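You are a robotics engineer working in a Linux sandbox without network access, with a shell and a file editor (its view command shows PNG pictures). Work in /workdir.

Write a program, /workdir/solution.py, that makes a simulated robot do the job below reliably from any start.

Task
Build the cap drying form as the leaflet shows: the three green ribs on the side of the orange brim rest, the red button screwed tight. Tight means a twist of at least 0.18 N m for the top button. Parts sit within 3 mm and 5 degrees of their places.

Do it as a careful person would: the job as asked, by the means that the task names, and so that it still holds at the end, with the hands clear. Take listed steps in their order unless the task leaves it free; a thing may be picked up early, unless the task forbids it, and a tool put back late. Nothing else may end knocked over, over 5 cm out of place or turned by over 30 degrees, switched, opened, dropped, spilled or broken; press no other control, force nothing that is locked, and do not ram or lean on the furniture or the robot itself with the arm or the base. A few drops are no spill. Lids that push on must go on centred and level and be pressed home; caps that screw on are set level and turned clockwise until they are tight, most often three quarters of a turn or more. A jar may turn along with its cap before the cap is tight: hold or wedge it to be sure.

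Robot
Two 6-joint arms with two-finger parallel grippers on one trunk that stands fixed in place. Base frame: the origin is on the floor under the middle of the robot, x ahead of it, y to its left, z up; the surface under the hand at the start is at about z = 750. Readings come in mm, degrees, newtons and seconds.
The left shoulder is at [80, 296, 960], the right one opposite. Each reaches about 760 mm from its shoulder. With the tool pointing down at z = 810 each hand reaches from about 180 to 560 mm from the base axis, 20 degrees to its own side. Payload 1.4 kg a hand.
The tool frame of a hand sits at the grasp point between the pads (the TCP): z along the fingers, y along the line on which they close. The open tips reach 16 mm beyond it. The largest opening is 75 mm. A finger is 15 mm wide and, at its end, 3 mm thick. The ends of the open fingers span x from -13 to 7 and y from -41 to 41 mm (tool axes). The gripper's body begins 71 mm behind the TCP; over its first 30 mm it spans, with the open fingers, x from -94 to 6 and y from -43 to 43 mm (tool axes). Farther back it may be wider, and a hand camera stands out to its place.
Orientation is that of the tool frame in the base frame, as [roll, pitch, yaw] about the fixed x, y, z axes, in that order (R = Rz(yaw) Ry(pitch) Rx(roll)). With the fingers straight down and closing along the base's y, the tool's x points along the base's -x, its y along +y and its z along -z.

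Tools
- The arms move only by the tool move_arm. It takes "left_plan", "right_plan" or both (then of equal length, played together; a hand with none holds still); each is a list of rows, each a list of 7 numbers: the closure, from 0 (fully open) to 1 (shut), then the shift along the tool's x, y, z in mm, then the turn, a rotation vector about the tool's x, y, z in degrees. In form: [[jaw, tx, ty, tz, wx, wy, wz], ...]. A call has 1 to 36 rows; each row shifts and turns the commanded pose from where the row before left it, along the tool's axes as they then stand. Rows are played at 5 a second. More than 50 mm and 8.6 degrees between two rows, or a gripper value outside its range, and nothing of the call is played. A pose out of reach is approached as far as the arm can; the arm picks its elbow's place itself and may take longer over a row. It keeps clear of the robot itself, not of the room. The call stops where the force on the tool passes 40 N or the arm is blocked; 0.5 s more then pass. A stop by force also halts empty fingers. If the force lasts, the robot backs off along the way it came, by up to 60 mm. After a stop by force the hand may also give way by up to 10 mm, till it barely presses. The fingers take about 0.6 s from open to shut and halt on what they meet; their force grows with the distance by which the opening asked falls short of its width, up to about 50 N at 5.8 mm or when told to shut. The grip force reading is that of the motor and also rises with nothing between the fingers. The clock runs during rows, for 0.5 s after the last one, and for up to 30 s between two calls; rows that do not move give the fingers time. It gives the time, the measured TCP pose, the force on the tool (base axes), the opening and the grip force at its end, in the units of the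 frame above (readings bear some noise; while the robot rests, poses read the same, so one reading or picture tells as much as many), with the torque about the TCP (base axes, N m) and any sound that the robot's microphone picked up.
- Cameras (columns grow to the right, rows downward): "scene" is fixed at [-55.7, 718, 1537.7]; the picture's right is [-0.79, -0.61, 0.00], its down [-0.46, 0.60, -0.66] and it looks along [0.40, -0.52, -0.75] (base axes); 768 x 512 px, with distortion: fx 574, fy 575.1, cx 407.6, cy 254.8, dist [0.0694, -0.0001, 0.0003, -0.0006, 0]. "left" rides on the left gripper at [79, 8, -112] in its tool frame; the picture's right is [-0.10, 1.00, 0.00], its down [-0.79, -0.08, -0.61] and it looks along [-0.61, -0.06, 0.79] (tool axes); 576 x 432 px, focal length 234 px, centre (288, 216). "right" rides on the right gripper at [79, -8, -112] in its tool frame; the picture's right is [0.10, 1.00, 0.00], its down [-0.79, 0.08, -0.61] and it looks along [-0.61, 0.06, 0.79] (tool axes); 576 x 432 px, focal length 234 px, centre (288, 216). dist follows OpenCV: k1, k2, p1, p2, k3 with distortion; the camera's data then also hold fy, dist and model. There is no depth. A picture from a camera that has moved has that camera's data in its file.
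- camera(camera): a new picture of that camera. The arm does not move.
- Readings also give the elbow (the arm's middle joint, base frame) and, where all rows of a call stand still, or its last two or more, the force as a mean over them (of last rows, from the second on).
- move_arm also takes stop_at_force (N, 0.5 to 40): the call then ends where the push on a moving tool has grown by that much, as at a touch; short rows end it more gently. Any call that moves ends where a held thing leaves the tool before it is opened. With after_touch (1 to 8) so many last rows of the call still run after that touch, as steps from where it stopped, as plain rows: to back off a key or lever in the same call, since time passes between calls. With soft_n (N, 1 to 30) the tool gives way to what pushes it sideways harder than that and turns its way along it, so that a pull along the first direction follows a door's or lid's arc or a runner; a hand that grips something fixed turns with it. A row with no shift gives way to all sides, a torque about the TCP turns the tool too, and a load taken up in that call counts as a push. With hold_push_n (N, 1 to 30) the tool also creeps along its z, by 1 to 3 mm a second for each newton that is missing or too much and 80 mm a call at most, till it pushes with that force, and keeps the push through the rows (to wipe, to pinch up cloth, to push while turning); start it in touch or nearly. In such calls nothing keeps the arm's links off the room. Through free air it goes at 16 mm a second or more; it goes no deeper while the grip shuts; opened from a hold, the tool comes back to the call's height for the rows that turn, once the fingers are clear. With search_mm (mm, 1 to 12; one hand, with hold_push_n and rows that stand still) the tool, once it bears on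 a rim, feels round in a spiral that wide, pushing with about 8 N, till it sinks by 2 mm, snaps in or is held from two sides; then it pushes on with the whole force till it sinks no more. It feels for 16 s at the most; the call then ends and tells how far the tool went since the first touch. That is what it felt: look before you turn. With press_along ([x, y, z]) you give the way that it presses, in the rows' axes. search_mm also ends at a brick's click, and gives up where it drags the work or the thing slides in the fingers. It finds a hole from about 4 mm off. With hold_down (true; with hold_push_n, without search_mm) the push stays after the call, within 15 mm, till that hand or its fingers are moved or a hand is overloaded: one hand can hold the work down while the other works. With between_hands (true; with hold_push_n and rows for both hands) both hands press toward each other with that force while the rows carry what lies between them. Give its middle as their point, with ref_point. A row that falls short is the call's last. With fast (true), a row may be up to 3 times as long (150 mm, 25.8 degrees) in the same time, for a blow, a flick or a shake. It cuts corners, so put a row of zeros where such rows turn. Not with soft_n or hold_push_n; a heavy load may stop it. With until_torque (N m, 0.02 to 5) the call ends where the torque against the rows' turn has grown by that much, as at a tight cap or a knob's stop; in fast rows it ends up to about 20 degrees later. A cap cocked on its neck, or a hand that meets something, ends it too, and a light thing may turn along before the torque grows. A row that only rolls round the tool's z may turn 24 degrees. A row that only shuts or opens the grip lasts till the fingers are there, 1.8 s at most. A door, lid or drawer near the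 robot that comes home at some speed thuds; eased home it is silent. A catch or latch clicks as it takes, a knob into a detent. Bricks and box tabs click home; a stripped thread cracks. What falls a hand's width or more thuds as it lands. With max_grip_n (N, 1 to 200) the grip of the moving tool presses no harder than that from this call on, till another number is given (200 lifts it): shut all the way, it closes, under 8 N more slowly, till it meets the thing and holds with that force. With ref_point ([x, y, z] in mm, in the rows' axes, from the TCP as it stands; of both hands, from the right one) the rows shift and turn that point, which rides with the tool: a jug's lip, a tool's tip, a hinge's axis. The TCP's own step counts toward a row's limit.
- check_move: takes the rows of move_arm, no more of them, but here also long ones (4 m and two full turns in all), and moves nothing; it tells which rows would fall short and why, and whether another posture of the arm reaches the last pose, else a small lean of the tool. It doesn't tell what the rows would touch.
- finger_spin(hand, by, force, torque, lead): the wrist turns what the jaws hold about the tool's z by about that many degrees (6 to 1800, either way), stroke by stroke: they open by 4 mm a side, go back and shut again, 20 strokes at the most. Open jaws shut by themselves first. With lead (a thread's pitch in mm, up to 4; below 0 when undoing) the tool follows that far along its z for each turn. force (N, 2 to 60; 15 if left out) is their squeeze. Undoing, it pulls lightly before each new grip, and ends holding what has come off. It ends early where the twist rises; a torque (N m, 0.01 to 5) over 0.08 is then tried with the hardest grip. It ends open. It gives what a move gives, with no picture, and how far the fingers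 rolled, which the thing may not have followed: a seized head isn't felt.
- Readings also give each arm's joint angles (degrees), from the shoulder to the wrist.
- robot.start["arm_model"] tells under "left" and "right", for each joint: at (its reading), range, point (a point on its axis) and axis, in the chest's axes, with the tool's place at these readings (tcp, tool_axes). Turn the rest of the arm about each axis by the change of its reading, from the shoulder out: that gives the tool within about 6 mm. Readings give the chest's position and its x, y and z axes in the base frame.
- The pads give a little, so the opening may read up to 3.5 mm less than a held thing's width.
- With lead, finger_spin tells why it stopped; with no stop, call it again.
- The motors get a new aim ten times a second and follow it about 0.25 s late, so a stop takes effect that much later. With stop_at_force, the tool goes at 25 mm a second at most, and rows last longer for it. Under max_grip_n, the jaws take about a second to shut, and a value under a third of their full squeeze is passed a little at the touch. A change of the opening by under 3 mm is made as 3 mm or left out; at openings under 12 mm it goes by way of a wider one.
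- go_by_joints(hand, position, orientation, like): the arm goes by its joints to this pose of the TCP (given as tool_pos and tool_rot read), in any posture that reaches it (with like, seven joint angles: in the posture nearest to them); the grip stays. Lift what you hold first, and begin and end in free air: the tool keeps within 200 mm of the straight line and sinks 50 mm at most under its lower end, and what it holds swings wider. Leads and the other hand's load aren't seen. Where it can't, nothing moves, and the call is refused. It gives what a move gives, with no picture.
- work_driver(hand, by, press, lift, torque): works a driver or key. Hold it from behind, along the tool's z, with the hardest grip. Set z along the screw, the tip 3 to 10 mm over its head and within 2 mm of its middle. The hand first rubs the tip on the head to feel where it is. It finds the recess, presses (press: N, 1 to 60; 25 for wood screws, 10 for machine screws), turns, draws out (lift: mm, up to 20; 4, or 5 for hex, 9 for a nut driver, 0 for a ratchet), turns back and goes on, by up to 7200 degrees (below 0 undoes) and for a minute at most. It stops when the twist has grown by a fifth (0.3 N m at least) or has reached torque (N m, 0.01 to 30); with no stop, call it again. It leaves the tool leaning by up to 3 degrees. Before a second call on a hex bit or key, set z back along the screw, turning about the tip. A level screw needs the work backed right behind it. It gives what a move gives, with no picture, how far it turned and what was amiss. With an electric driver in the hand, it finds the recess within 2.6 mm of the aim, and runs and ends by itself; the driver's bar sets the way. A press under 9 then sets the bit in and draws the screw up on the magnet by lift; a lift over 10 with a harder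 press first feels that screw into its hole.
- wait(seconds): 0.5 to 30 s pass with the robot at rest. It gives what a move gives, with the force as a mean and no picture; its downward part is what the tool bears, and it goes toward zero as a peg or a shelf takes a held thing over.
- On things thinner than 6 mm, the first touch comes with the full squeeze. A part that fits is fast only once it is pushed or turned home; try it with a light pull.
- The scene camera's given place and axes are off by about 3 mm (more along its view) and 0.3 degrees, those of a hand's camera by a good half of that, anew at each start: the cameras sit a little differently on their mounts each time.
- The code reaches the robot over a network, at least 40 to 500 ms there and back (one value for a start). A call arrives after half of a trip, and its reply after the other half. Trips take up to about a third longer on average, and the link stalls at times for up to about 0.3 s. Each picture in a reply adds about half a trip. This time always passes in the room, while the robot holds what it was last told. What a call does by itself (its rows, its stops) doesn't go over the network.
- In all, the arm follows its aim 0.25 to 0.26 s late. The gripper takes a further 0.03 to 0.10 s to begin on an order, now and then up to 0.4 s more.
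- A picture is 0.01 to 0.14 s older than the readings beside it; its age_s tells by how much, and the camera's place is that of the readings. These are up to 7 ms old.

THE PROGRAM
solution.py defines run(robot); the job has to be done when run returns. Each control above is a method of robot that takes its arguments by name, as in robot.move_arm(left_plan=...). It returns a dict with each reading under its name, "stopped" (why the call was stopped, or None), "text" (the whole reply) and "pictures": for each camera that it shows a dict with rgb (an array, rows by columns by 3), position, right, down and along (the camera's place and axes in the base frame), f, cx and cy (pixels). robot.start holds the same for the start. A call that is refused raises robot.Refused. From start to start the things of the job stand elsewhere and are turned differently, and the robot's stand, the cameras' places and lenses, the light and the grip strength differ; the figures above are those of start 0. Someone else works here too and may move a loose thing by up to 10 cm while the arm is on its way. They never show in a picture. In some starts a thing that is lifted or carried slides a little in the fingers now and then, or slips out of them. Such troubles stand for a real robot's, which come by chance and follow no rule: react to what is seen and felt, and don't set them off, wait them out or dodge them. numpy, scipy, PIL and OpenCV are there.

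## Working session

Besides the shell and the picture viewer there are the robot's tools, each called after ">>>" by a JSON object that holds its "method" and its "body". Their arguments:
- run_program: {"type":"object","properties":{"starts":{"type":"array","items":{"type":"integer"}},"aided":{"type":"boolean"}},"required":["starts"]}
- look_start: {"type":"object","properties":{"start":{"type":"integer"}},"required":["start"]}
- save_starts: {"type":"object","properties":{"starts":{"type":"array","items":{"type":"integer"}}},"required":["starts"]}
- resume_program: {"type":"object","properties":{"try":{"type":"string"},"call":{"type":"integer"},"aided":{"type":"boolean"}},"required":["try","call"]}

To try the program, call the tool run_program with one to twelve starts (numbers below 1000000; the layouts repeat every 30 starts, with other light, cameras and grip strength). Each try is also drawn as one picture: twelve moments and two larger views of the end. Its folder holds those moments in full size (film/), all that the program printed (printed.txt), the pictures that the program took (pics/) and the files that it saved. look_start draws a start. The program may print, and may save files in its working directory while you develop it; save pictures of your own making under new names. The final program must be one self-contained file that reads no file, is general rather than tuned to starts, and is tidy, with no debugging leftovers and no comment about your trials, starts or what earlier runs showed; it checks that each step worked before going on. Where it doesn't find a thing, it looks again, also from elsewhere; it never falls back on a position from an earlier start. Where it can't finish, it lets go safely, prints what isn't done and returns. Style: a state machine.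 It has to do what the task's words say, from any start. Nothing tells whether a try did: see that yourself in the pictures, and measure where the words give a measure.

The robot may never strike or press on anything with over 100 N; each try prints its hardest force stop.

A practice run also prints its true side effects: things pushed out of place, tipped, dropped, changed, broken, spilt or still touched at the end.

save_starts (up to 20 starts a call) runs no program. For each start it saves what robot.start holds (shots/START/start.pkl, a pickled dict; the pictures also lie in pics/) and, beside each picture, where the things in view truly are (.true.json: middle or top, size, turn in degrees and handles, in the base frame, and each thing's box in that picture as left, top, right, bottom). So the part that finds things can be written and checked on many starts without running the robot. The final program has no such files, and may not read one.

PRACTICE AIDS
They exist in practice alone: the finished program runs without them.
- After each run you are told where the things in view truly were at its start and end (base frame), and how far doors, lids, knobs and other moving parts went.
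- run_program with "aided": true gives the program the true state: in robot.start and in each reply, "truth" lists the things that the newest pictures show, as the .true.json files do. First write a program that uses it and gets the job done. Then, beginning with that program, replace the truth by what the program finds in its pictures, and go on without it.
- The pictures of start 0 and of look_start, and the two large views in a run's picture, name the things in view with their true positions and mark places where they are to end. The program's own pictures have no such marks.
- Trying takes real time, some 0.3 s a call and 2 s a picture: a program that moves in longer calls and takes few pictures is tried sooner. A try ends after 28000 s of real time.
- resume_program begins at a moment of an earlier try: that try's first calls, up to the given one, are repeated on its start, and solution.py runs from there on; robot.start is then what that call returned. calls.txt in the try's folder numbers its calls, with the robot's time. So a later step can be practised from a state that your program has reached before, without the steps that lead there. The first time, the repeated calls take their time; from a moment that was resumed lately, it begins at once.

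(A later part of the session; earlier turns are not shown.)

```bash
cd /workdir && cat src/60_arms.py
```

```text
# ---------------------------------------------------------------- moving the arms

# Friction lets a joint stand off its aim by this much either way (degrees), give or take the scatter.
PLAY, SCATTER = np.array([0.33, 0.6, 0.45, 0.55, 0.48, 0.36]), 0.12
MAX_OPENING = 75.0
PARKED = {hand: ik(hand, tool([250, 430 * side, 1050], 30 * side, 30)) for hand, side in SIDE.items()}
JOINT_SETS = [list(joints) for n in range(1, 7) for joints in itertools.combinations(range(6), n)]


class Trouble(Exception):
    """A step didn't work."""


class Arm:
    """One arm. Keeps track of its aim, and of how far friction and weight hold each joint off that aim."""

    def __init__(self, robot, world, hand):
        self.robot, self.world, self.hand, self.reply = robot, world, hand, robot.start
        self.opening = MAX_OPENING
        self.aim, self.taken, self.bias = self.joints, np.zeros(6), np.zeros(6)

    @property
    def joints(self):
        return self.world.joints[self.hand]

    @property
    def pose(self):
        return self.world.pose(self.hand)

    def take_in(self, reply):
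        self.reply = reply
        self.world.follow(reply, {self.hand: self.aim[0] - reply[self.hand + '_joint angles'][0]})

    def anchor(self):
        """Makes the present pose the arm's aim. For free air only."""
        T = fk(self.hand, self.joints)
        try:
            reply = self.robot.go_by_joints(hand=self.hand, position=T[:3, 3].tolist(), orientation=Rotation.from_matrix(
                T[:3, :3]).as_euler('xyz', degrees=True).tolist())
        except self.robot.Refused:
            return
        self.aim = self.joints
        self.take_in(reply)

    def send(self, aims, **options):
        """Plays joint aims as rows. Returns why they were cut short, or None."""
        rows = [self.aim]
        for aim in aims:
            last = rows[-1]
            step = to_vec(inv(fk(self.hand, last)) @ fk(self.hand, aim))
            n = int(max(np.linalg.norm(step[:3]) / 46, np.linalg.norm(step[3:]) / 8)) + 1
            rows += [last + (aim - last) * k / n for k in range(1, n + 1)]
        for first in range(0, len(rows) - 1, 36):
            part = rows[first:first + 37]
            poses = [fk(self.hand, q) for q in part]
            plan = [[1 - self.opening / MAX_OPENING] + to_vec(inv(A) @ B).tolist() for A, B in zip(poses, poses[1:])]
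            try:
                reply = self.robot.move_arm(**{self.hand + '_plan': plan}, **options)
            except self.robot.Refused as refusal:
                raise Trouble(f'a move was refused: {refusal}')
            for step in np.diff(part, axis=0):
                self.taken = np.clip(self.taken + step, -PLAY, PLAY)
            self.aim = part[-1]
            self.take_in(reply)
            if reply['stopped'] or 'out of reach' in reply['text']:
                self.aim, self.taken = self.joints, np.zeros(6)
                return reply['stopped'] or 'out of reach'
        return None

    def aims_for(self, path, take_up=True):
        """Aims that lead the joints through these readings against their friction."""
        aims, last, taken = [], self.joints, self.taken
        for q in path:
            needed = np.where(np.abs(q - last) > 0.02, np.sign(q - last) * PLAY, taken)
            if take_up and (needed != taken).any():
                aims.append(last + self.bias + needed)
            aims.append(q + self.bias + needed)
            last, taken = q, needed
        return aims

    def guide(self, path, take_up=True, trust=0.5, **options):
        """Follows these readings. By the share trust, what the joints then miss is put down to weight."""
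        stop = self.send(self.aims_for(path, take_up), **options)
        if stop:
            raise Trouble(f'the {self.hand} arm was stopped: {stop}')
        self.bias = np.clip(self.bias + trust * (self.aim - self.joints - self.taken - self.bias), -2.5, 2.5)

    def line(self, goal, step=8.0, start=None):
        """Readings along the straight way to this true pose of the tool."""
        start = self.pose if start is None else start
        move = to_vec(inv(start) @ goal)
        n = int(max(np.linalg.norm(move[:3]), 3 * np.linalg.norm(move[3:])) / step) + 1
        path = [self.world.reading_for(self.hand, blend(start, goal, k / n)) for k in range(1, n + 1)]
        if min(map(joint_margin, path)) < 0.5:
            raise Trouble(f'a pose is beyond the reach of the {self.hand} arm')
        return path

    def slide(self, goal, step=8.0, **options):
        self.guide(self.line(goal, step), **options)

    def correction(self, goal, point, weights):
        """The joint moves that bring a point of the tool nearest to where the goal wants it, seeing that every joint
        that moves adds some scatter; None if it is best to stay. The weights are for shifts and turns in base axes."""
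        frames = self.world.true_chain(self.hand, self.joints)
        J = jacobian(self.hand, frames[:6] + [self.pose @ tr(point)]) * np.array(weights)[:, None]
        miss = np.r_[apply(goal, point) - apply(self.pose, point), to_vec(goal @ inv(self.pose))[3:]] * weights
        least, best = miss @ miss, None
        for joints in JOINT_SETS:
            move = np.linalg.solve(J[:, joints].T @ J[:, joints] + 0.05 * np.eye(len(joints)), J[:, joints].T @ miss)
            left = ((miss - J[:, joints] @ move) ** 2).sum() + SCATTER ** 2 * (J[:, joints] ** 2).sum()
            if left < least:
                least, best = left, np.zeros(6)
                best[joints] = move
        return best

    def creep(self, goal, point=(0, 0, 0), weights=(1, 1, 1, 1, 1, 1), tries=3):
        """Closes in on a near pose of the tool in a few small moves."""
        for _ in range(tries):
            move = self.correction(goal, point, weights)
            if move is None:
                break
            self.nudge(move)

    def nudge(self, move):
        """Turns some of the joints a little, and leaves the aims of the others alone."""
        moving = move != 0
        aims = [np.where(moving, aim, self.aim) for aim in self.aims_for([self.joints + move])]
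        stop = self.send(aims)
        if stop:
            raise Trouble(f'the {self.hand} arm was stopped: {stop}')
        self.bias = np.clip(self.bias + 0.5 * moving * (self.aim - self.joints - self.taken - self.bias), -2.5, 2.5)

    def travel(self, goal, room=None):
        """Goes to these joint readings through free room, the more slowly the nearer it is to anything."""
        room = room or Room(self.world, self.hand)
        path = room.path(self.joints, goal)
        if path is None:
            raise Trouble(f'no free way for the {self.hand} arm')
        rows, last = [], fk(self.hand, self.joints)
        for q, ahead in zip(path, path[1:]):
            step, pace = to_vec(inv(last) @ fk(self.hand, ahead)), np.clip(room.gap(q) / 60, 0.25, 1)
            if max(np.linalg.norm(step[:3]) / 38, np.linalg.norm(step[3:]) / 7) > pace:
                last = fk(self.hand, q)
                rows.append(q)
        self.guide(rows + [goal], take_up=False, trust=0.8)

    def travel_to(self, T, room=None):
        q = self.world.reading_for(self.hand, T)
        if joint_margin(q) < 0.5:
            raise Trouble(f'a pose is beyond the reach of the {self.hand} arm')
        self.travel(q, room)

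    def park(self):
        if np.abs(self.joints - PARKED[self.hand]).max() > 4:
            self.travel(PARKED[self.hand])

    def jaws(self, opening, **options):
        """Opens or shuts the jaws where the arm stands. Returns the opening then read."""
        self.opening = float(np.clip(opening, 0, MAX_OPENING))
        self.send([self.aim] * 2, **options)
        return self.world.width[self.hand]
```

```bash
cd /workdir && cat src/40_world.py src/50_room.py
```

```text
# ---------------------------------------------------------------- the estimate of the world

MIN_EDGE_POINTS, GOOD_FIT, MAX_SURPRISE = 12, 0.5, 6.0
EDGE_NOISE, EDGE_BIAS, EDGE_COUNT = 0.4, 0.15, 40

# An arm's errors: six joint offsets, the wrist's sag, a shift of its base and the slack in its first gear.
ARM_SPREAD = np.array([0.7, 0.5, 0.5, 2.8, 1.6, 3.5, 0.3, 1.8, 1.8, 2.2, 0.1])
ARM_MEAN = np.array([0, 0, 0, 0, 0, 0, 0.35, 0, 0, -1.3, 0])
GEAR_SLACK = 0.14
DRIFT_SPREAD, DRIFT_LENGTH = np.array([0.7, 0.7, 0.7, 0.22, 0.22, 0.22]), 25.0
WRIST_MASSES = [(3, 0.45, [20, 0, -50]), (4, 0.4, [0, 0, 0]), (5, 0.7, [-5, 0, -70])]


def error_terms(hand, q):
    """How the true joint angles differ from the readings for each of the arm's errors."""
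    frames, terms = chain(hand, q), np.eye(6, len(ARM_SPREAD))
    forward = unit(-SIDE[hand] * q[0])
    terms[3, 6] = sum(0.00981 * mass * (apply(frames[k], centre) - frames[3][:3, 3]) @ forward
                      for k, mass, centre in WRIST_MASSES)
    terms[0, 10] = 1
    return terms


@functools.lru_cache(maxsize=None)
def base_terms(hand):
    """How the arm's base seems shifted for each of its errors; the readings are nearly true ahead of the shoulder."""
    q = ik(hand, tool(arm_base(hand) + [340, 0, -110], 0, 0))
    terms = np.eye(3, len(ARM_SPREAD), 7)
    terms[:, :7] = -jacobian(hand, chain(hand, q))[:3] @ error_terms(hand, q)[:, :7]
    return terms


def spatial(T):
    """Maps a small local shift and turn (mm, degrees) of the frame T to a twist about the origin."""
    R, G = T[:3, :3], np.zeros((6, 6))
    G[:3, :3] = R
    G[3:, 3:] = np.radians(R)
    G[:3, 3:] = np.cross(T[:3, 3], G[3:, 3:].T).T
    return G


def visible(picture, C, points, occluders):
    shown = np.ones(len(points), bool)
    for owner, F, solid, margin in occluders:
        back = inv(F)
        eye = apply(back, C[:3, 3])
        if shown.any() and (owner != picture.name or solid.distance(eye[None])[0] > 5):
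            shown[shown] = ~solid.hides(eye, apply(back, points[shown]), margin)
    return shown


Fit = collections.namedtuple('Fit', 'score surprise count state gained')


class Edges:
    """The points of a thing's edges that a camera should see."""


class World:
    """Kalman filter over the things' poses, the arms' errors and the cameras' mounts."""

    def __init__(self, reply):
        self.block, self.x, self.P = {}, np.zeros(0), np.zeros((0, 0))
        self.parent, self.base = {}, {}
        self.joints, self.width, self.mount, self.shape = {}, {}, {}, {}
        self.add('scene', [2.5, 2.5, 5, 0.25, 0.25, 0.25])
        for hand in SIDE:
            self.add(hand + ' arm', ARM_SPREAD)
            self.x[self.block[hand + ' arm']] = ARM_MEAN
            self.add(hand + ' drift', DRIFT_SPREAD)
            self.add(hand + ' mount', [1.5, 1.5, 2.5, 0.2, 0.2, 0.2])
            self.mount[hand] = inv(read_pose(reply, hand)) @ Picture(hand, reply['pictures'][hand]).given
        self.follow(reply)

    def add(self, name, spread):
        """Starts a part of the state afresh."""
        if name not in self.block:
            n, m = len(self.x), len(spread)
            self.block[name] = slice(n, n + m)
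            self.x, self.P = np.pad(self.x, (0, m)), np.pad(self.P, (0, m))
        b = self.block[name]
        self.x[b], self.P[b, :], self.P[:, b] = 0, 0, 0
        self.P[b, b] = np.diag(np.square(spread, dtype=float))

    def loosen(self, name, spread, frame=None):
        """Adds doubt about where a thing is: in its own axes, or about the origin and in the axes of a frame."""
        A = np.eye(6) if frame is None else np.linalg.solve(spatial(self.pose(name)), spatial(frame))
        self.P[self.block[name], self.block[name]] += A @ np.diag(np.square(spread, dtype=float)) @ A.T

    def put(self, name, pose, spread, parent=None, shape=None):
        """Sets where a thing is believed to be, and what it moves with."""
        self.parent[name], self.shape[name] = parent, shape or shape_of(name)
        self.base[name] = pose if parent is None else inv(self.pose(parent)) @ pose
        self.add(name, spread)

    def rebase(self, name, parent, turn_=np.eye(4)):
        """Makes a thing move with another from now on, and keeps what is known of it. Its frame may be turned."""
        pose, G = self.pose(name) @ turn_, self.twists(name) - (0 if parent is None else self.twists(parent))
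        M = np.eye(len(self.x))
        M[self.block[name]] = np.linalg.solve(spatial(pose), G)
        self.parent[name], self.base[name] = parent, pose if parent is None else inv(self.pose(parent)) @ pose
        self.x[self.block[name]], self.P = 0, M @ self.P @ M.T

    def confine(self, name, other, pose, frame, spread):
        """Takes in that another thing holds this one at the pose, within the spread about and along a frame's axes."""
        G = np.linalg.solve(spatial(frame), self.twists(name) - self.twists(other))
        gain = np.linalg.solve(G @ self.P @ G.T + np.diag(np.square(spread)), G @ self.P).T
        self.x = self.x + gain @ to_vec(inv(frame) @ pose @ inv(self.pose(name)) @ frame)
        self.P = self.P - gain @ G @ self.P

    def twin(self):
        """A copy to try things on."""
        twin = copy.copy(self)
        vars(twin).update({key: value.copy() for key, value in vars(self).items()})
        return twin

    def forget(self, name):
        for child in [child for child in self.parent if self.parent[child] == name]:
            self.forget(child)
        self.parent.pop(name, None)

    def fade(self, block, keep, spread):
        self.P[block, :] *= keep
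        self.P[:, block] *= keep
        self.P[block, block] += np.diag(np.square(spread) * (1 - keep * keep))

    def follow(self, reply, leads=None):
        """Takes in new readings, and by how much each hand's first joint is told to be ahead of its reading."""
        for hand in SIDE:
            self.turn_joints(hand, read_joints(reply, hand), (leads or {}).get(hand, 0))
            self.width[hand] = reply[hand + '_gripper_width']

    def turn_joints(self, hand, q, lead=0):
        """The part of a hand's error that its model misses fades as it travels."""
        moved = q - self.joints.get(hand, q)
        keep = math.exp(-np.linalg.norm(moved) / DRIFT_LENGTH)
        self.x[self.block[hand + ' drift']] *= keep
        self.fade(self.block[hand + ' drift'], keep, DRIFT_SPREAD)
        slack = slice(self.block[hand + ' arm'].stop - 1, self.block[hand + ' arm'].stop)
        pull = lead if abs(lead) > 0.2 and abs(moved[0]) > 3 * GEAR_SLACK else moved[0]
        self.x[slack] = np.clip(self.x[slack] - pull, -GEAR_SLACK, GEAR_SLACK)
        self.fade(slack, math.exp(-abs(moved[0]) / 0.6), [0.07])
        self.joints[hand] = q

    def reading_for(self, hand, T):
        """The joint readings at which the tool truly has this pose, or None."""
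        asked = T
        for _ in range(3):
            q = ik(hand, asked)
            if q is None:
                return None
            asked = asked @ inv(self.true_tool(hand, q)) @ T
        return ik(hand, asked)

    def holder(self, name):
        """The hand or the loose thing that the named thing moves with in the end."""
        return name if self.parent.get(name) is None else self.holder(self.parent[name])

    def true_chain(self, hand, q):
        errors = self.x[self.block[hand + ' arm']]
        shift = tr(base_terms(hand) @ errors)
        return [shift @ F for F in chain(hand, q + error_terms(hand, q) @ errors)]

    def true_tool(self, hand, q):
        return self.true_chain(hand, q)[-1] @ from_vec(self.x[self.block[hand + ' drift']])

    def pose(self, name):
        if name in SIDE:
            return self.true_tool(name, self.joints[name])
        T = self.base[name] @ from_vec(self.x[self.block[name]])
        return T if self.parent[name] is None else self.pose(self.parent[name]) @ T

    def twists(self, name):
        """How the named frame moves with the state."""
        if name in SIDE:
            G, frames = np.zeros((6, len(self.x))), self.true_chain(name, self.joints[name])
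            axes = np.radians(joint_axes(name, frames))
            per_joint = np.c_[np.cross([F[:3, 3] for F in frames[:6]], axes), axes].T
            G[:, self.block[name + ' arm']] = per_joint @ error_terms(name, self.joints[name])
            G[:3, self.block[name + ' arm']] += base_terms(name)
            G[:, self.block[name + ' drift']] = spatial(frames[-1])
            return G
        G = np.zeros((6, len(self.x))) if self.parent[name] is None else self.twists(self.parent[name])
        G[:, self.block[name]] += spatial(self.pose(name))
        return G

    def camera(self, picture):
        """The camera's pose, and how it moves with the state."""
        if picture.name in SIDE:
            b, G = self.block[picture.name + ' mount'], self.twists(picture.name)
            C = self.pose(picture.name) @ self.mount[picture.name] @ from_vec(self.x[b])
        else:
            b, G = self.block['scene'], np.zeros((6, len(self.x)))
            C = picture.given @ from_vec(self.x[b])
        G[:, b] += spatial(C)
        return C, G

    def doubt(self, name, other, frame):
        """The covariance of a thing's pose relative to another, about the origin and in the axes of a frame."""
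        G = np.linalg.solve(spatial(frame), self.twists(name) - self.twists(other))
        return G @ self.P @ G.T

    def occluders(self):
        """(name, pose, solid, margin) of all that can hide something."""
        out = [('shelf', np.eye(4), SHELF, 0.0)]
        for name in self.parent:
            T = self.pose(name)
            out += [(name, T, solid, -0.4) for solid in self.shape[name].solids]
        for hand in SIDE:
            frames, T = self.true_chain(hand, self.joints[hand]), self.pose(hand)
            out += [(hand, T @ place, solid, 1.5) for place, solid in hand_solids(hand, self.width[hand])]
            out += [(hand, frames[k], solid, 3.0) for k, solid in LINKS]
        return out

    @staticmethod
    def edges(shape, T, picture, C, occluders):
        """The edge points of a shape at the pose T that the camera at C should see."""
        sight = normalised(apply(inv(T), C[:3, 3]) - shape.points)
        first, second = (shape.first * sight).sum(1), (shape.second * sight).sum(1)
        outline = (first > 0) != (second > 0)
        pick = np.flatnonzero(outline | (shape.sharp & (first > 0) & (second > 0)))
        local = inv(C) @ T
        X = apply(local, shape.points[pick])
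        pixel = picture.project(X)
        tangent = picture.project(X + 0.1 * shape.along[pick] @ local[:3, :3].T) - pixel
        span = np.linalg.norm(tangent, axis=1) * 10 * shape.length[pick]
        keep = (X[:, 2] > 25) & picture.inside(pixel) & (np.diff(np.floor(np.cumsum(span) / 2.5), prepend=0) > 0)
        pick, X, pixel, tangent = pick[keep], X[keep], pixel[keep], tangent[keep]
        world = apply(C, X)
        shown = visible(picture, C, world, occluders)
        edges = Edges()
        pick, X, edges.pixel, edges.world = pick[shown], X[shown], pixel[shown], world[shown]
        normal = normalised(tangent[shown][:, ::-1] * [1, -1])
        rim = np.where((np.abs(shape.first[pick, 2]) < 0.5)[:, None], shape.first[pick], shape.second[pick])
        outward = np.where(shape.hole[pick, None], rim, shape.first[pick] + shape.second[pick])
        bulge = picture.project(X + 0.1 * outward @ local[:3, :3].T) - edges.pixel
        edges.normal = normal * np.where((bulge * normal).sum(1) < 0, -1, 1)[:, None]
        edges.index, edges.paint, edges.bounding = pick, shape.paint[pick], (outline | shape.hole)[pick]
        flow = np.stack([np.c_[np.tile(axis, (len(X), 1)), -(X[:, :2] @ axis) / X[:, 2]] / X[:, 2:] @ C[:3, :3].T
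                         for axis in np.diag(picture.focal)], 1)
        edges.flow = np.dstack([flow, np.cross(edges.world[:, None], flow)])
        edges.jacobian = np.einsum('ij,ijk->ik', edges.normal, edges.flow)
        return edges

    def view(self, picture, name):
        """The thing's edges in the picture, and how it moves relative to the camera with the state."""
        C, camera = self.camera(picture)
        return self.edges(self.shape[name], self.pose(name), picture, C, self.occluders()), self.twists(name) - camera

    def starts(self, picture, edges, G):
        """Likely displacements of the edge points, from a coarse search as wide as the estimate's doubt."""
        values, vectors = np.linalg.eigh(G @ self.P @ G.T)
        modes = edges.flow @ (vectors * np.sqrt(values.clip(0)))
        doubt = np.sqrt((modes ** 2).sum(-1)).max()
        if doubt < 1.2:
            return [np.zeros(2)], doubt
        u, sizes, _ = np.linalg.svd((modes - modes.mean(0)).reshape(-1, 6), full_matrices=False)
        warps = [np.zeros_like(edges.pixel)]
        for mode in (u * sizes).T[:2].reshape(2, -1, 2):
            size = np.sqrt((mode ** 2).sum(1).mean())
            if size > 1.2:
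                warps = [warp + share * mode for warp in warps
                         for share in ((0, -0.8, 0.8, -1.7, 1.7) if size > 3 else (0, -1.3, 1.3))]
        reach = 2 * math.ceil(min(3 * np.sqrt((modes.mean(0) ** 2).sum(-1)).max() + 1, 44) / 2)
        return picture.best_shifts(edges, reach, warps, 3), doubt

    def refine(self, picture, name, edges, G, shift, spreads):
        """Fits the edges from one start, changing nothing."""
        start = self.x.copy()
        for spread in spreads:
            offset, quality = picture.measure(edges, shift, spread)
            J = np.c_[edges.jacobian, edges.bounding]
            target = offset + edges.jacobian @ G @ (self.x - start)
            miss = offset - (edges.normal * shift).sum(1)
            PG = self.P @ G.T
            prior = np.pad(G @ PG, (0, 1))
            prior[6, 6] = EDGE_BIAS ** 2
            for scale in (spread, 0.5 * spread, 0.4 * spread):
                weight = quality / (1 + (miss / scale) ** 2) ** 2
                weight = weight / EDGE_NOISE ** 2 / (1 + weight.sum() / EDGE_COUNT)
                H = J.T @ (weight[:, None] * J)
                gain = np.linalg.solve(np.eye(7) + H @ prior, np.c_[H, J.T @ (weight * target)])
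                miss = target - J @ prior @ gain[:, 7]
            score = float((np.minimum(quality / 0.25, 1) * np.exp(-0.5 * (miss / 0.7) ** 2)).mean())
            self.x = start + PG @ gain[:6, 7]
            (edges, G), shift = self.view(picture, name), np.zeros(2)
            if len(edges.index) < MIN_EDGE_POINTS:
                score = 0.0
                break
        state, self.x = self.x, start
        surprise = math.sqrt(max(gain[:6, 7] @ prior[:6, :6] @ gain[:6, 7], 0))
        return Fit(score if surprise < MAX_SURPRISE else 0.0, surprise, len(miss), state, PG @ gain[:6, :6] @ PG.T)

    def fit(self, picture, name, near=False):
        """The best fit of a thing to the picture, or None if too little of it is in view.
        With near, it is looked for only within a few pixels."""
        edges, G = self.view(picture, name)
        if len(edges.index) < MIN_EDGE_POINTS:
            return None
        shifts, doubt = (picture.best_shifts(edges, 4, [np.zeros(2)], 1), 3) if near else self.starts(picture, edges, G)
        spreads = (3.0, 2.0, 1.5, 1.0, 1.0) if doubt > 2.5 else (1.5, 1.0, 1.0)
        fits = [self.refine(picture, name, edges, G, shift, spreads) for shift in shifts or [np.zeros(2)]]
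        return max(fits, key=lambda fit: fit.score - 0.005 * fit.surprise ** 2)

    def foresee(self, picture, names):
        """Lessens the doubt as much as good fits of these things to such a picture would."""
        (C, camera), occluders = self.camera(picture), self.occluders()
        for name in names:
            edges = self.edges(self.shape[name], self.pose(name), picture, C, occluders)
            if len(edges.index) >= 2 * MIN_EDGE_POINTS:
                G, J = self.twists(name) - camera, np.c_[edges.jacobian, edges.bounding]
                PG, H = self.P @ G.T, J.T @ J / EDGE_NOISE ** 2 / (2 + len(J) / EDGE_COUNT)
                prior = np.pad(G @ PG, (0, 1))
                prior[6, 6] = EDGE_BIAS ** 2
                self.P = self.P - PG @ np.linalg.solve(np.eye(7) + H @ prior, H)[:6, :6] @ PG.T

    def accept(self, fit):
        self.x, self.P = fit.state, self.P - (fit.gained + fit.gained.T) / 2


# ---------------------------------------------------------------- free room and paths

# Room that belongs to the leaflet, the cap box and the cleaning things, in the rib board's frame.
KEEP_OUT = [Solid(np.vstack([box(-620, 0, 190, 500, 0, 1), box(-620, 0, 270, 500, 329, 330)])),
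            Solid(box(-1000, -650, -40, 500, 0, 110)), Solid(box(125, 700, 40, 500, 0, 40)),
            Solid(box(290, 700, 40, 500, 0, 80)), Solid(box(100, 700, 330, 600, 0, 300))]
UNKNOWN = Solid(box(230, 900, -600, 900, TABLE_Z, TABLE_Z + STUD_TOP))
TRAVEL_GAP = 28


@functools.lru_cache(maxsize=None)
def cloud_of(solid, step):
    return solid.cloud(step)


class Room:
    """What one arm, with what it carries, has to keep clear of."""

    def __init__(self, world, hand, ignore=(), width=None, load=None):
        self.world, self.hand = world, hand
        bodies = [(T, solid) for name, T, solid, _ in world.occluders()
                  if name not in ignore and world.holder(name) != hand]
        if 'board' in world.parent:
            bodies += [(world.pose('board'), solid) for solid in KEEP_OUT]
        if 'board' not in world.parent or 'foot' not in world.parent:
            bodies.append((np.eye(4), UNKNOWN))
        self.floor = TABLE_Z
        self.planes, self.low, self.high = [], np.zeros((0, 3)), np.zeros((0, 3))
        self.add(bodies)
        self.links = [(k, cloud_of(solid, 30)) for k, solid in LINKS]
        if load is None:
            load = [(name, inv(world.pose(hand)) @ world.pose(name)) for name in world.parent
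                    if world.parent[name] == hand and name not in ignore]
        self.equip(world.width[hand] if width is None else width, load)

    def add(self, bodies):
        for T, solid in bodies:
            corners = apply(T, solid.corners)
            self.planes.append(solid.planes @ inv(T))
            self.low, self.high = np.vstack([self.low, corners.min(0)]), np.vstack([self.high, corners.max(0)])

    def equip(self, width, load=()):
        """Sets the opening of the jaws, and the things in them as (name, pose in the tool's frame)."""
        parts = hand_solids(self.hand, width) + [(T, solid) for name, T in load for solid in shape_of(name).solids]
        self.cloud = np.vstack([apply(T, cloud_of(solid, 10)) for T, solid in parts])

    def points_gap(self, points, enough=60):
        gap = min(enough, points[:, 2].min() - self.floor)
        apart = np.maximum(self.low - points.max(0), points.min(0) - self.high).max(1)
        for k in np.argsort(apart):
            if apart[k] >= gap:
                break
            reach = max(gap, 0)
            near = points[((points > self.low[k] - reach) & (points < self.high[k] + reach)).all(1)]
            if len(near):
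                gap = min(gap, (near @ self.planes[k][:, :3].T + self.planes[k][:, 3]).max(1).min())
        return gap

    def tool_gap(self, T, enough=60):
        return self.points_gap(apply(T, self.cloud), enough)

    def gap(self, q, enough=60):
        """The least distance from everything at these joint readings."""
        if joint_margin(q) < 0:
            return -99.0
        frames = self.world.true_chain(self.hand, q)
        gap = self.tool_gap(self.world.true_tool(self.hand, q), enough)
        return self.points_gap(np.vstack([apply(frames[k], cloud) for k, cloud in self.links]), gap)

    def between(self, a, b):
        """Joint readings on the way from a to b, close enough together for checking."""
        n = int(np.abs((b - a) * [1, 1, 1, 0.6, 0.5, 0.4]).max() / 1.5) + 1
        return [a + (b - a) * k / n for k in range(1, n + 1)]

    def path(self, start, goal):
        """Joint readings, closely spaced, that lead from start to goal well clear of everything; or None."""
        ends = [(fk(self.hand, q), self.gap(q)) for q in (start, goal)]

        def clear(q):
            T = fk(self.hand, q)
            need = min([wanted] + [min(gap - 2, wanted / 2) + slope * np.linalg.norm(T[:3, 3] - E[:3, 3])
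                                   for E, gap in ends])
            return self.gap(q, need) >= need

        random = np.random.default_rng(0)
        for wanted, slope, count in ((TRAVEL_GAP, 0.2, 0), (20, 0.12, 60), (13, 0.05, 160)):
            nodes = [start, goal] + [q for q in self.waypoints(ends, count, random) if clear(q)]
            cost = np.linalg.norm((np.array(nodes)[:, None] - nodes) * [1, 1, 1, 0.6, 0.5, 0.4], axis=2) + 3
            checked = set()
            for _ in range(150):
                before = dijkstra(cost, indices=1, return_predecessors=True)[1]
                if before[0] < 0:
                    break
                route = [0]
                while route[-1] != 1:
                    route.append(before[route[-1]])
                legs = list(zip(route, route[1:]))
                for i, j in (leg for leg in legs if leg not in checked):
                    steps = self.between(nodes[i], nodes[j])
                    if not all(clear(q) for q in steps[::4] + steps):
                        cost[i, j] = cost[j, i] = 0
                        break
                    checked.add((i, j))
                else:
                    return [q for i, j in legs for q in self.between(nodes[i], nodes[j])]
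        return None

    def waypoints(self, ends, count, random):
        poses = []
        for T, _ in ends:
            for rise in (35, 80, 140, 200):
                poses += [tr(0, 0, rise) @ T @ ry(-tilt) for tilt in (0, 15, 30)]
            poses += [tr(0, 0, 0.5 * back) @ T @ tr(0, 0, -back) for back in (30, 70)]
            poses += [tr(50 * unit(angle) + [0, 0, 15]) @ T for angle in range(0, 360, 90)]
        for turn_ in range(-20, 71, 15):
            azimuth = -SIDE[self.hand] * turn_
            poses += [tool(arm_base(self.hand) + reach * unit(azimuth) + [0, 0, rise], azimuth, 35)
                      for reach in (300, 420) for rise in (60, 150)]
        for _ in range(count):
            poses.append(ends[random.integers(2)][0] @ from_vec(random.normal(0, [70, 70, 70, 20, 20, 30])))
        return [q for q in (ik(self.hand, T) for T in poses) if joint_margin(q) > 2]
```

```bash
cd /workdir && cat src/55_eyes.py src/65_plans.py src/67_views.py
```

```text
# ---------------------------------------------------------------- looking and finding

SURE_FIT = 0.68
DULL_PAINTS = ('slate', 'black', 'white')
WORK_AREA = np.array([[150, -450], [820, 760]])
TABLE_POINTS = at_height(grid(420, 20) * [0.45, 1] + [440, 130], TABLE_Z)
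PERIOD = {'foot': 90, 'sleeve': 0, 'collar': 0, 'disc': 0, 'button': 0, 'plate': 90}


def turns(name, step):
    """Turns about a thing's z that give all the ways in which it can look different."""
    return [rz(angle) for angle in np.arange(0, PERIOD.get(kind(name), 360) or 1, step)]


def sideways(name, shift, turn_):
    """Doubt about a thing that may have slid and turned on what it rests on."""
    return [shift, shift, 0, 0, 0, turn_ if PERIOD.get(kind(name), 360) else 0]


def good(fit):
    return fit is not None and fit.score >= GOOD_FIT


def merit(fit):
    return fit.score - 0.005 * fit.surprise ** 2 if fit else 0.0


class Eyes:
    def __init__(self, robot, world):
        self.robot, self.world = robot, world
        self.table_samples = collections.defaultdict(list)

    def picture(self, camera, data=None):
        picture = Picture(camera, data or self.robot.camera(camera=camera)['pictures'][camera])
        samples = self.table_samples[camera]
        if sum(map(len, samples)) < 3000:
            samples.append(self.table_in(picture))
        colours = np.vstack(samples)
        picture.balance(np.median(colours if len(colours) else picture.raw.reshape(-1, 3), 0))
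        return picture

    def table_in(self, picture):
        """Colours of the bare table: the bluer, middling bright part of what is seen at its level."""
        C = self.world.camera(picture)[0]
        X = apply(inv(C), TABLE_POINTS)
        pixels = picture.project(X)
        shown = (X[:, 2] > 50) & picture.inside(pixels, 30)
        shown[shown] = visible(picture, C, TABLE_POINTS[shown], self.world.occluders())
        if shown.sum() < 40:
            return np.zeros((0, 3))
        colours = picture.sample(picture.raw, pixels[shown][:, None])[:, 0]
        tones = tone(colours / 90)
        middle = np.median(tones[:, 0])
        blueness = np.where(np.abs(tones[:, 0] - middle) < 0.5, tones[:, 2] - tones[:, 1], -9)
        return colours[blueness > np.percentile(blueness, 85) - 0.12]

    def update(self, picture, names):
        """Fits the named things to the picture. Returns the fits; None for what is out of view."""
        fits = {}
        for name in names:
            fits[name] = self.world.fit(picture, name)
            if good(fits[name]):
                self.world.accept(fits[name])
        return fits

    def reconsider(self, picture, name, changes, spread):
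        """Tries poses of a thing that look much alike, and keeps the best. Returns the number of that change."""
        merits = []
        for change in changes:
            twin = self.world.twin()
            twin.rebase(name, twin.parent[name], change)
            twin.loosen(name, spread)
            merits.append(merit(twin.fit(picture, name)))
        best = int(np.argmax(merits))
        if merits[best] < GOOD_FIT:
            return 0
        self.world.rebase(name, self.world.parent[name], changes[best])
        self.world.loosen(name, spread)
        return best

    def track(self, picture, name):
        """Fits a thing to the picture, also if it has shifted somewhat. Returns the fit, or None if it is hidden."""
        fit = self.update(picture, [name])[name]
        if fit and not good(fit):
            twin, wide = self.world.twin(), sideways(name, 9, 4)
            twin.loosen(name, wide)
            if merit(twin.fit(picture, name)) >= SURE_FIT:
                self.world.loosen(name, wide)
                return self.update(picture, [name])[name]
            whole = self.world.edges(self.world.shape[name], self.world.pose(name), picture,
                                     self.world.camera(picture)[0], [])
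            if fit.count < max(0.5 * len(whole.index), 18):
                return None
        return fit

    def seeds(self, picture, C, shape, height):
        """Places on the table where the picture shows about the right amount of the shape's paints."""
        corners = np.vstack([solid.corners for solid in shape.solids])
        size = math.sqrt(np.ptp(corners[:, 0]) * np.ptp(corners[:, 1]))
        paints = [paint for paint in np.unique(shape.paint) if PAINTS[paint] != 'metal']
        found = []
        for pixel, area in picture.blobs(paints, 3 if size < 80 else 15):
            point = self.on_level(picture, C, pixel, height)
            share = area / (size * picture.focal[0] / np.linalg.norm(point - C[:3, 3])) ** 2
            if 0.06 < share < 4 and self.in_work_area(point):
                found.append((abs(math.log(share / 0.8)), point))
        return [point for _, point in sorted(found, key=lambda seed: seed[0])[:4]]

    @staticmethod
    def on_level(picture, C, pixel, height):
        ray = C[:3, :3] @ picture.ray(pixel)
        return C[:3, 3] + ray * (height - C[2, 3]) / min(ray[2], -0.01)

    def in_work_area(self, point):
        if not ((point[:2] > WORK_AREA[0]) & (point[:2] < WORK_AREA[1])).all():
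            return False
        return 'board' not in self.world.parent or all(
            solid.distance(apply(inv(self.world.pose('board')), [point]))[0] > -10 for solid in KEEP_OUT)

    def search(self, picture, name, rests, spread, shape=None):
        """Looks for a thing anywhere in the picture, lying in one of these poses but for a shift along the table.
        Returns the fit if it is found."""
        world, shape = self.world, shape or shape_of(name)
        world.forget(name)
        C, others = world.camera(picture)[0], world.occluders()
        middle = shape.points[shape.paint != PAINTS.index('metal')].mean(0)
        height, shifts = apply(rests[0], middle)[2], grid(24, 3.0)

        def own_edges(T):
            return world.edges(shape, T, picture, C, [(name, T, solid, -0.4) for solid in shape.solids])

        def guesses(seeds, poses):
            found = []
            for seed, rest in itertools.product(seeds, poses):
                edges = own_edges(tr(*(seed - apply(rest, middle))[:2], 0) @ rest)
                if len(edges.index) >= MIN_EDGE_POINTS:
                    scores = picture.rate_shifts(edges, 0, shifts, 2.5)
                    pixel = picture.project(apply(inv(C), seed)) + shifts[scores.argmax()]
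                    point = self.on_level(picture, C, pixel, height)
                    if picture.inside(pixel, 25) and self.in_work_area(point) and all(
                            solid.distance(apply(inv(F), [point]))[0] > 0 for _, F, solid, _ in others):
                        found.append((scores.max(), point, tr(*(point - apply(rest, middle))[:2], 0) @ rest))
            return sorted(found, key=lambda guess: -guess[0])

        seeds = self.seeds(picture, C, shape, height)
        if PAINTS[shape.paint[0]] in DULL_PAINTS:
            points = np.array([self.on_level(picture, C, pixel, height) for pixel in grid(400, 44) + picture.centre
                               if picture.inside(pixel, 20)])
            points = [point for point in points[visible(picture, C, points, others)] if self.in_work_area(point)]
            seeds += [point for _, point, _ in guesses(points, rests[::len(rests) // 3 + 1])[:4]]
        fits, tried = [], []
        for _, _, T in guesses(seeds, rests):
            if len(tried) < 6 and all(np.abs(to_vec(inv(T) @ other)).max() > 7 for other in tried):
                tried.append(T)
                world.put(name, T, spread, shape=shape)
                fit = world.fit(picture, name, near=True)
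                if fit and fit.count > 0.55 * len(own_edges(T).index):
                    fits.append((fit, T))
        world.forget(name)
        fit, T = max(fits, key=lambda entry: merit(entry[0]), default=(None, None))
        if fit is None or fit.score < SURE_FIT:
            return None
        world.put(name, T, spread, shape=shape)
        world.accept(fit)
        return fit


# ---------------------------------------------------------------- choosing hands and grasps

GRIP_WIDTH = {'foot': 12.0, 'sleeve': 27.8, 'brim': 29.4, 'collar': 32.0, 'plate': 29.2, 'green': 5.9, 'yellow': 5.9,
              'disc': 51.8, 'button': 27.6}
TIP_FLOOR = {'sleeve': 20.0, 'brim': 3.7, 'plate': PLATE_THICKNESS}
SLOTS = [tr(0, 0, PLATE_THICKNESS) @ rz(45 * k) for k in range(8)]
RIB_WAYS_IN = [tr(14, 0, 36), tr(8, 0, 22)]
RELAY_COST = 60.0

# grasp: the tool in the part's frame; seat: the part's place on its parent; way_in: where it is brought to first,
# from the seat; lift: how far over the seat it has to be let go; slot, onward: a rib's slot, and its next one.
Move = collections.namedtuple('Move', 'cost name hand grasp parent seat way_in lift slot onward', defaults=(0, None, None))


def cheapest(moves):
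    return min((move for move in moves if move and move.cost < math.inf), key=lambda move: move.cost, default=None)


def is_rib(name):
    return kind(name) in ('green', 'yellow')


def wide_open(name):
    return min(GRIP_WIDTH[kind(name)] + (22 if is_rib(name) else 30), MAX_OPENING)


def rise(name):
    """How far over its grasp the open hand waits."""
    return 42 if is_rib(name) else 38


def grasps(name):
    """(cost, tool pose in the part's frame), leaving out those that a turn of the part's own symmetry gives."""
    if is_rib(name):
        return [(abs(tilt - 10) / 30 + z / 12 - 5, tool([x, 0, z], azimuth, tilt))
                for azimuth in (0, 180) for tilt in range(-20, 41, 10) for x, z in ((56, 60), (50, 74))]
    return [(0.0, tool([-4, 0, TIP_FLOOR.get(name, 0) + 2.5 + unit(tilt) @ [16, 7, 0]], 0, tilt))
            for tilt in (12, 20, 28, 36, 42, 48, 54, 62)]


def symmetries(name):
    return [rz(angle) for angle in range(0, 360, 360 if is_rib(name) else 90 if name in ('brim', 'plate') else 20)]


def strain(room, T, need=3.5):
    """How awkward a tool pose is for the arm; infinite if it can't be taken with this much room to spare."""
    if joint_margin(ik(room.hand, T)) < -4:
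        return math.inf
    q = room.world.reading_for(room.hand, T)
    margin = joint_margin(q)
    if margin < 5 or q[2] < 33 or abs(q[4] - 90) > 70:
        return math.inf
    gap = room.gap(q, 25)
    return math.inf if gap < need else 3 * need / gap + 10 / margin + 15 / (q[2] - 26) + ((q[4] - 90) / 60) ** 2


def total_strain(room, poses):
    total = 0.0
    for T, need in poses:
        total += strain(room, T, need)
        if total == math.inf:
            break
    return total


def pick_strain(room, name, T):
    return total_strain(room, [(tr(0, 0, 3) @ T, 3.5), (tr(0, 0, rise(name)) @ T, 8)])


def empty_room(world, hand, width, ignore=()):
    """The room round an empty hand while the other one is out of the way."""
    return Room(world, hand, ignore=(OTHER[hand], *ignore), width=width, load=[])


def lowest_lift(room, T, top):
    """How near to the tool pose T the hand can come down along the post."""
    lift = top
    while lift > 0 and strain(room, tr(0, 0, max(lift - 7, 0) + 3) @ T) < math.inf:
        lift = max(lift - 7, 0)
    return lift


def plan_stacking(world, name, height, hands=SIDE):
    """The best way to bring a part onto the post, with its underside at this height in the end; or None."""
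    foot, source, moves = world.pose('foot'), world.pose(name), []
    stack = ['foot'] + [part for part in world.parent if world.holder(part) == 'foot']
    around = empty_room(world, 'left', 0, stack + [name])
    body = np.vstack([cloud_of(solid, 10) for solid in shape_of(name).solids])
    way_in, entry = STUD_TOP + 18 - height, max(SHOULDER - height, 0)
    for hand in hands:
        picking, placing = empty_room(world, hand, wide_open(name)), empty_room(world, hand, GRIP_WIDTH[name], [name])
        picking.floor = min(BOARD_Z, source[2, 3])
        for _, grasp in grasps(name):
            cost, turn_ = min(((pick_strain(picking, name, source @ S @ grasp), S) for S in symmetries(name)),
                              key=lambda option: option[0])
            for S in symmetries(name) if cost < math.inf else []:
                seat = tr(0, 0, height) @ S @ inv(turn_)
                T = foot @ seat @ turn_ @ grasp
                more = total_strain(placing, [(tr(0, 0, way_in) @ T, 8), (tr(0, 0, entry + 3) @ T, 3.5)])
                if more < math.inf and around.points_gap(apply(foot @ seat, body)) > 10:
                    moves.append(Move(cost + more, name, hand, turn_ @ grasp, 'foot', seat, tr(0, 0, way_in), entry))
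    best = None
    for move in sorted(moves, key=lambda move: move.cost):
        if best is None or move.cost < best.cost:
            room = empty_room(world, move.hand, GRIP_WIDTH[name], [name])
            lift = lowest_lift(room, foot @ move.seat @ move.grasp, move.lift)
            if best is None or move.cost + lift / 12 < best.cost:
                best = move._replace(cost=move.cost + lift / 12, lift=lift)
    return best


class RibPlanner:
    """Which rib goes into which slot, and how. A slot that no grasp reaches directly is served by way of another."""

    def __init__(self, world, name):
        self.world, self.name, self.grasps = world, name, grasps(name)
        self.open_rooms = {hand: empty_room(world, hand, wide_open(name)) for hand in SIDE}

    def picks(self, T):
        """The cost of taking a rib at this pose, for each hand and grasp."""
        return np.array([[cost + pick_strain(self.open_rooms[hand], self.name, T @ grasp) for cost, grasp in self.grasps]
                         for hand in SIDE])

    def places(self, slot, filled):
        """The cost of setting a rib into a slot between the filled ones, for each hand, grasp and way in."""
        plate = self.world.pose('plate')
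        costs = []
        for hand in SIDE:
            room = empty_room(self.world, hand, 16)
            room.add([(plate @ SLOTS[k], SHAPES['green'].solids[0]) for k in filled if k != slot])
            for _, grasp in self.grasps:
                seated = strain(room, plate @ SLOTS[slot] @ grasp)
                costs.append([seated + (seated < math.inf and strain(room, plate @ SLOTS[slot] @ way @ grasp, 6) + 2 * k)
                              for k, way in enumerate(RIB_WAYS_IN)])
        return np.reshape(costs, (len(SIDE), len(self.grasps), -1))

    def move(self, name, picks, slot, places):
        costs = picks[..., None] + places
        hand, grasp, way = np.unravel_index(costs.argmin(), costs.shape)
        return Move(costs.min(), name, list(SIDE)[hand], self.grasps[grasp][1], 'plate', SLOTS[slot], RIB_WAYS_IN[way],
                    slot=slot)

    def relay(self, name, picks, target, free):
        """The first of two moves that bring a rib into the target slot by way of a free one."""
        last, moves = self.places(target, []), []
        for slot in set(free) - {target}:
            first = self.move(name, picks, slot, self.places(slot, []))
            if first.cost < math.inf:
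                onward = (self.picks(self.world.pose('plate') @ SLOTS[slot])[..., None] + last).min()
                moves.append(first._replace(cost=first.cost + onward, onward=target))
        return cheapest(moves)

    def next_move(self, ribs, targets, free):
        """The first move of the best way to fill the target slots with these ribs, the hardest first; or None."""
        picks = [self.picks(self.world.pose(name)) for name in ribs]
        crowded = [self.places(slot, targets) for slot in targets]
        direct = [[self.move(name, pick, slot, places) for slot, places in zip(targets, crowded)]
                  for name, pick in zip(ribs, picks)]
        costs = np.array([[min(move.cost, RELAY_COST) for move in row] for row in direct])
        for i, j in sorted(zip(*linear_sum_assignment(costs)), key=lambda pair: -costs[pair]):
            move = direct[i][j] if costs[i, j] < RELAY_COST else self.relay(ribs[i], picks[i], targets[j], free)
            if move:
                return move
        return None


FOOT_PULL = 42.0


def work_spot(world):
    """Where the foot should stand: between the boards, and so near that the hands reach all round the form."""
    spot = apply(world.pose('board'), [-235, -125, 0])
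    spot[0] = max(spot[0], 300, arm_base('left')[0] + math.sqrt(max(320 ** 2 - (spot[1] - arm_base('left')[1]) ** 2, 0)))
    return np.r_[spot[:2], TABLE_Z]


def plan_drag(world, hands=SIDE, square=False):
    """(hand, tool pose in the foot's frame, the foot's pose in the end) for drawing the foot to the work spot by its
    post. With square, the jaws go onto the post's faces as they are believed to be turned."""
    foot, spot, options = world.pose('foot'), work_spot(world), []
    for hand in hands:
        room = empty_room(world, hand, 45, ['foot'])
        ahead = bearing(hand, foot[:3, 3]) - yaw(foot)
        azimuths = range(0, 360, 90) if square else [ahead + turn_ for turn_ in (-20, 0, 20)]
        for azimuth, tilt in itertools.product(azimuths, (35, 45, 55)):
            grasp = rz(azimuth) @ tool([-2, 0, STUD_TOP - 48 / unit(tilt)[0]], 0, tilt)
            cost = total_strain(room, [(foot @ grasp, 15), (foot @ grasp @ tr(0, 0, -60), 15)])
            for turn_ in range(0, 360, 90) if cost < math.inf else []:
                goal = tr(spot) @ rz(bearing('left', spot) + turn_)
                more = total_strain(room, [(tr(0, 0, FOOT_PULL) @ T @ grasp, 15) for T in (foot, goal)] + [(goal @ grasp, 15)])
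                options.append((cost + more + abs(wrap(yaw(goal) - yaw(foot))) / 20 + (hand == 'right'), hand, grasp, goal))
    best = min(options, key=lambda option: option[0], default=(math.inf,))
    if best[0] == math.inf:
        raise Trouble('the post is out of reach')
    return best[1:]

# ---------------------------------------------------------------- choosing viewpoints

CAMERA_DIP = 52.4


def viewing(world, hand, point, azimuth, depression, distance, off_axis):
    """The tool pose from which the hand's camera sees a point, so far off its axis away from the fingers."""
    T = tool([0, 0, 0], azimuth, CAMERA_DIP - depression + off_axis)
    eye = np.asarray(point) - apply(rz(azimuth) @ ry(depression), [distance, 0, 0])
    return tr(eye - apply(T, world.mount[hand][:3, 3])) @ T


def viewpoints(room, point, distances, depressions, turns_, off_axes):
    """Joint readings in free room from which the hand's camera faces the point."""
    world, hand = room.world, room.hand
    for distance, depression, turn_, off_axis in itertools.product(distances, depressions, turns_, off_axes):
        T = viewing(world, hand, point, bearing(hand, point) + turn_, depression, distance, off_axis)
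        if T[0, 3] > 200 and (T @ world.mount[hand])[0, 3] > 170 and joint_margin(ik(hand, T)) > 0:
            q = world.reading_for(hand, T)
            if joint_margin(q) > 4 and q[2] > 32 and room.gap(q, TRAVEL_GAP) >= TRAVEL_GAP:
                yield q


def best_viewpoints(world, lens, point, names, doubt):
    """Viewpoints for the camera that took the picture lens, in the order of how little doubt they would leave."""
    rated = []
    for q in viewpoints(Room(world, lens.name), point, (190, 250, 330), (0, 15, 35, 55), range(-60, 61, 20), (18, 30)):
        twin = world.twin()
        twin.turn_joints(lens.name, q)
        twin.foresee(lens, names)
        rated.append((doubt(twin) * (1 + np.abs(q - world.joints[lens.name]).max() / 600), q))
    return [q for _, q in sorted(rated, key=lambda entry: entry[0])]
```

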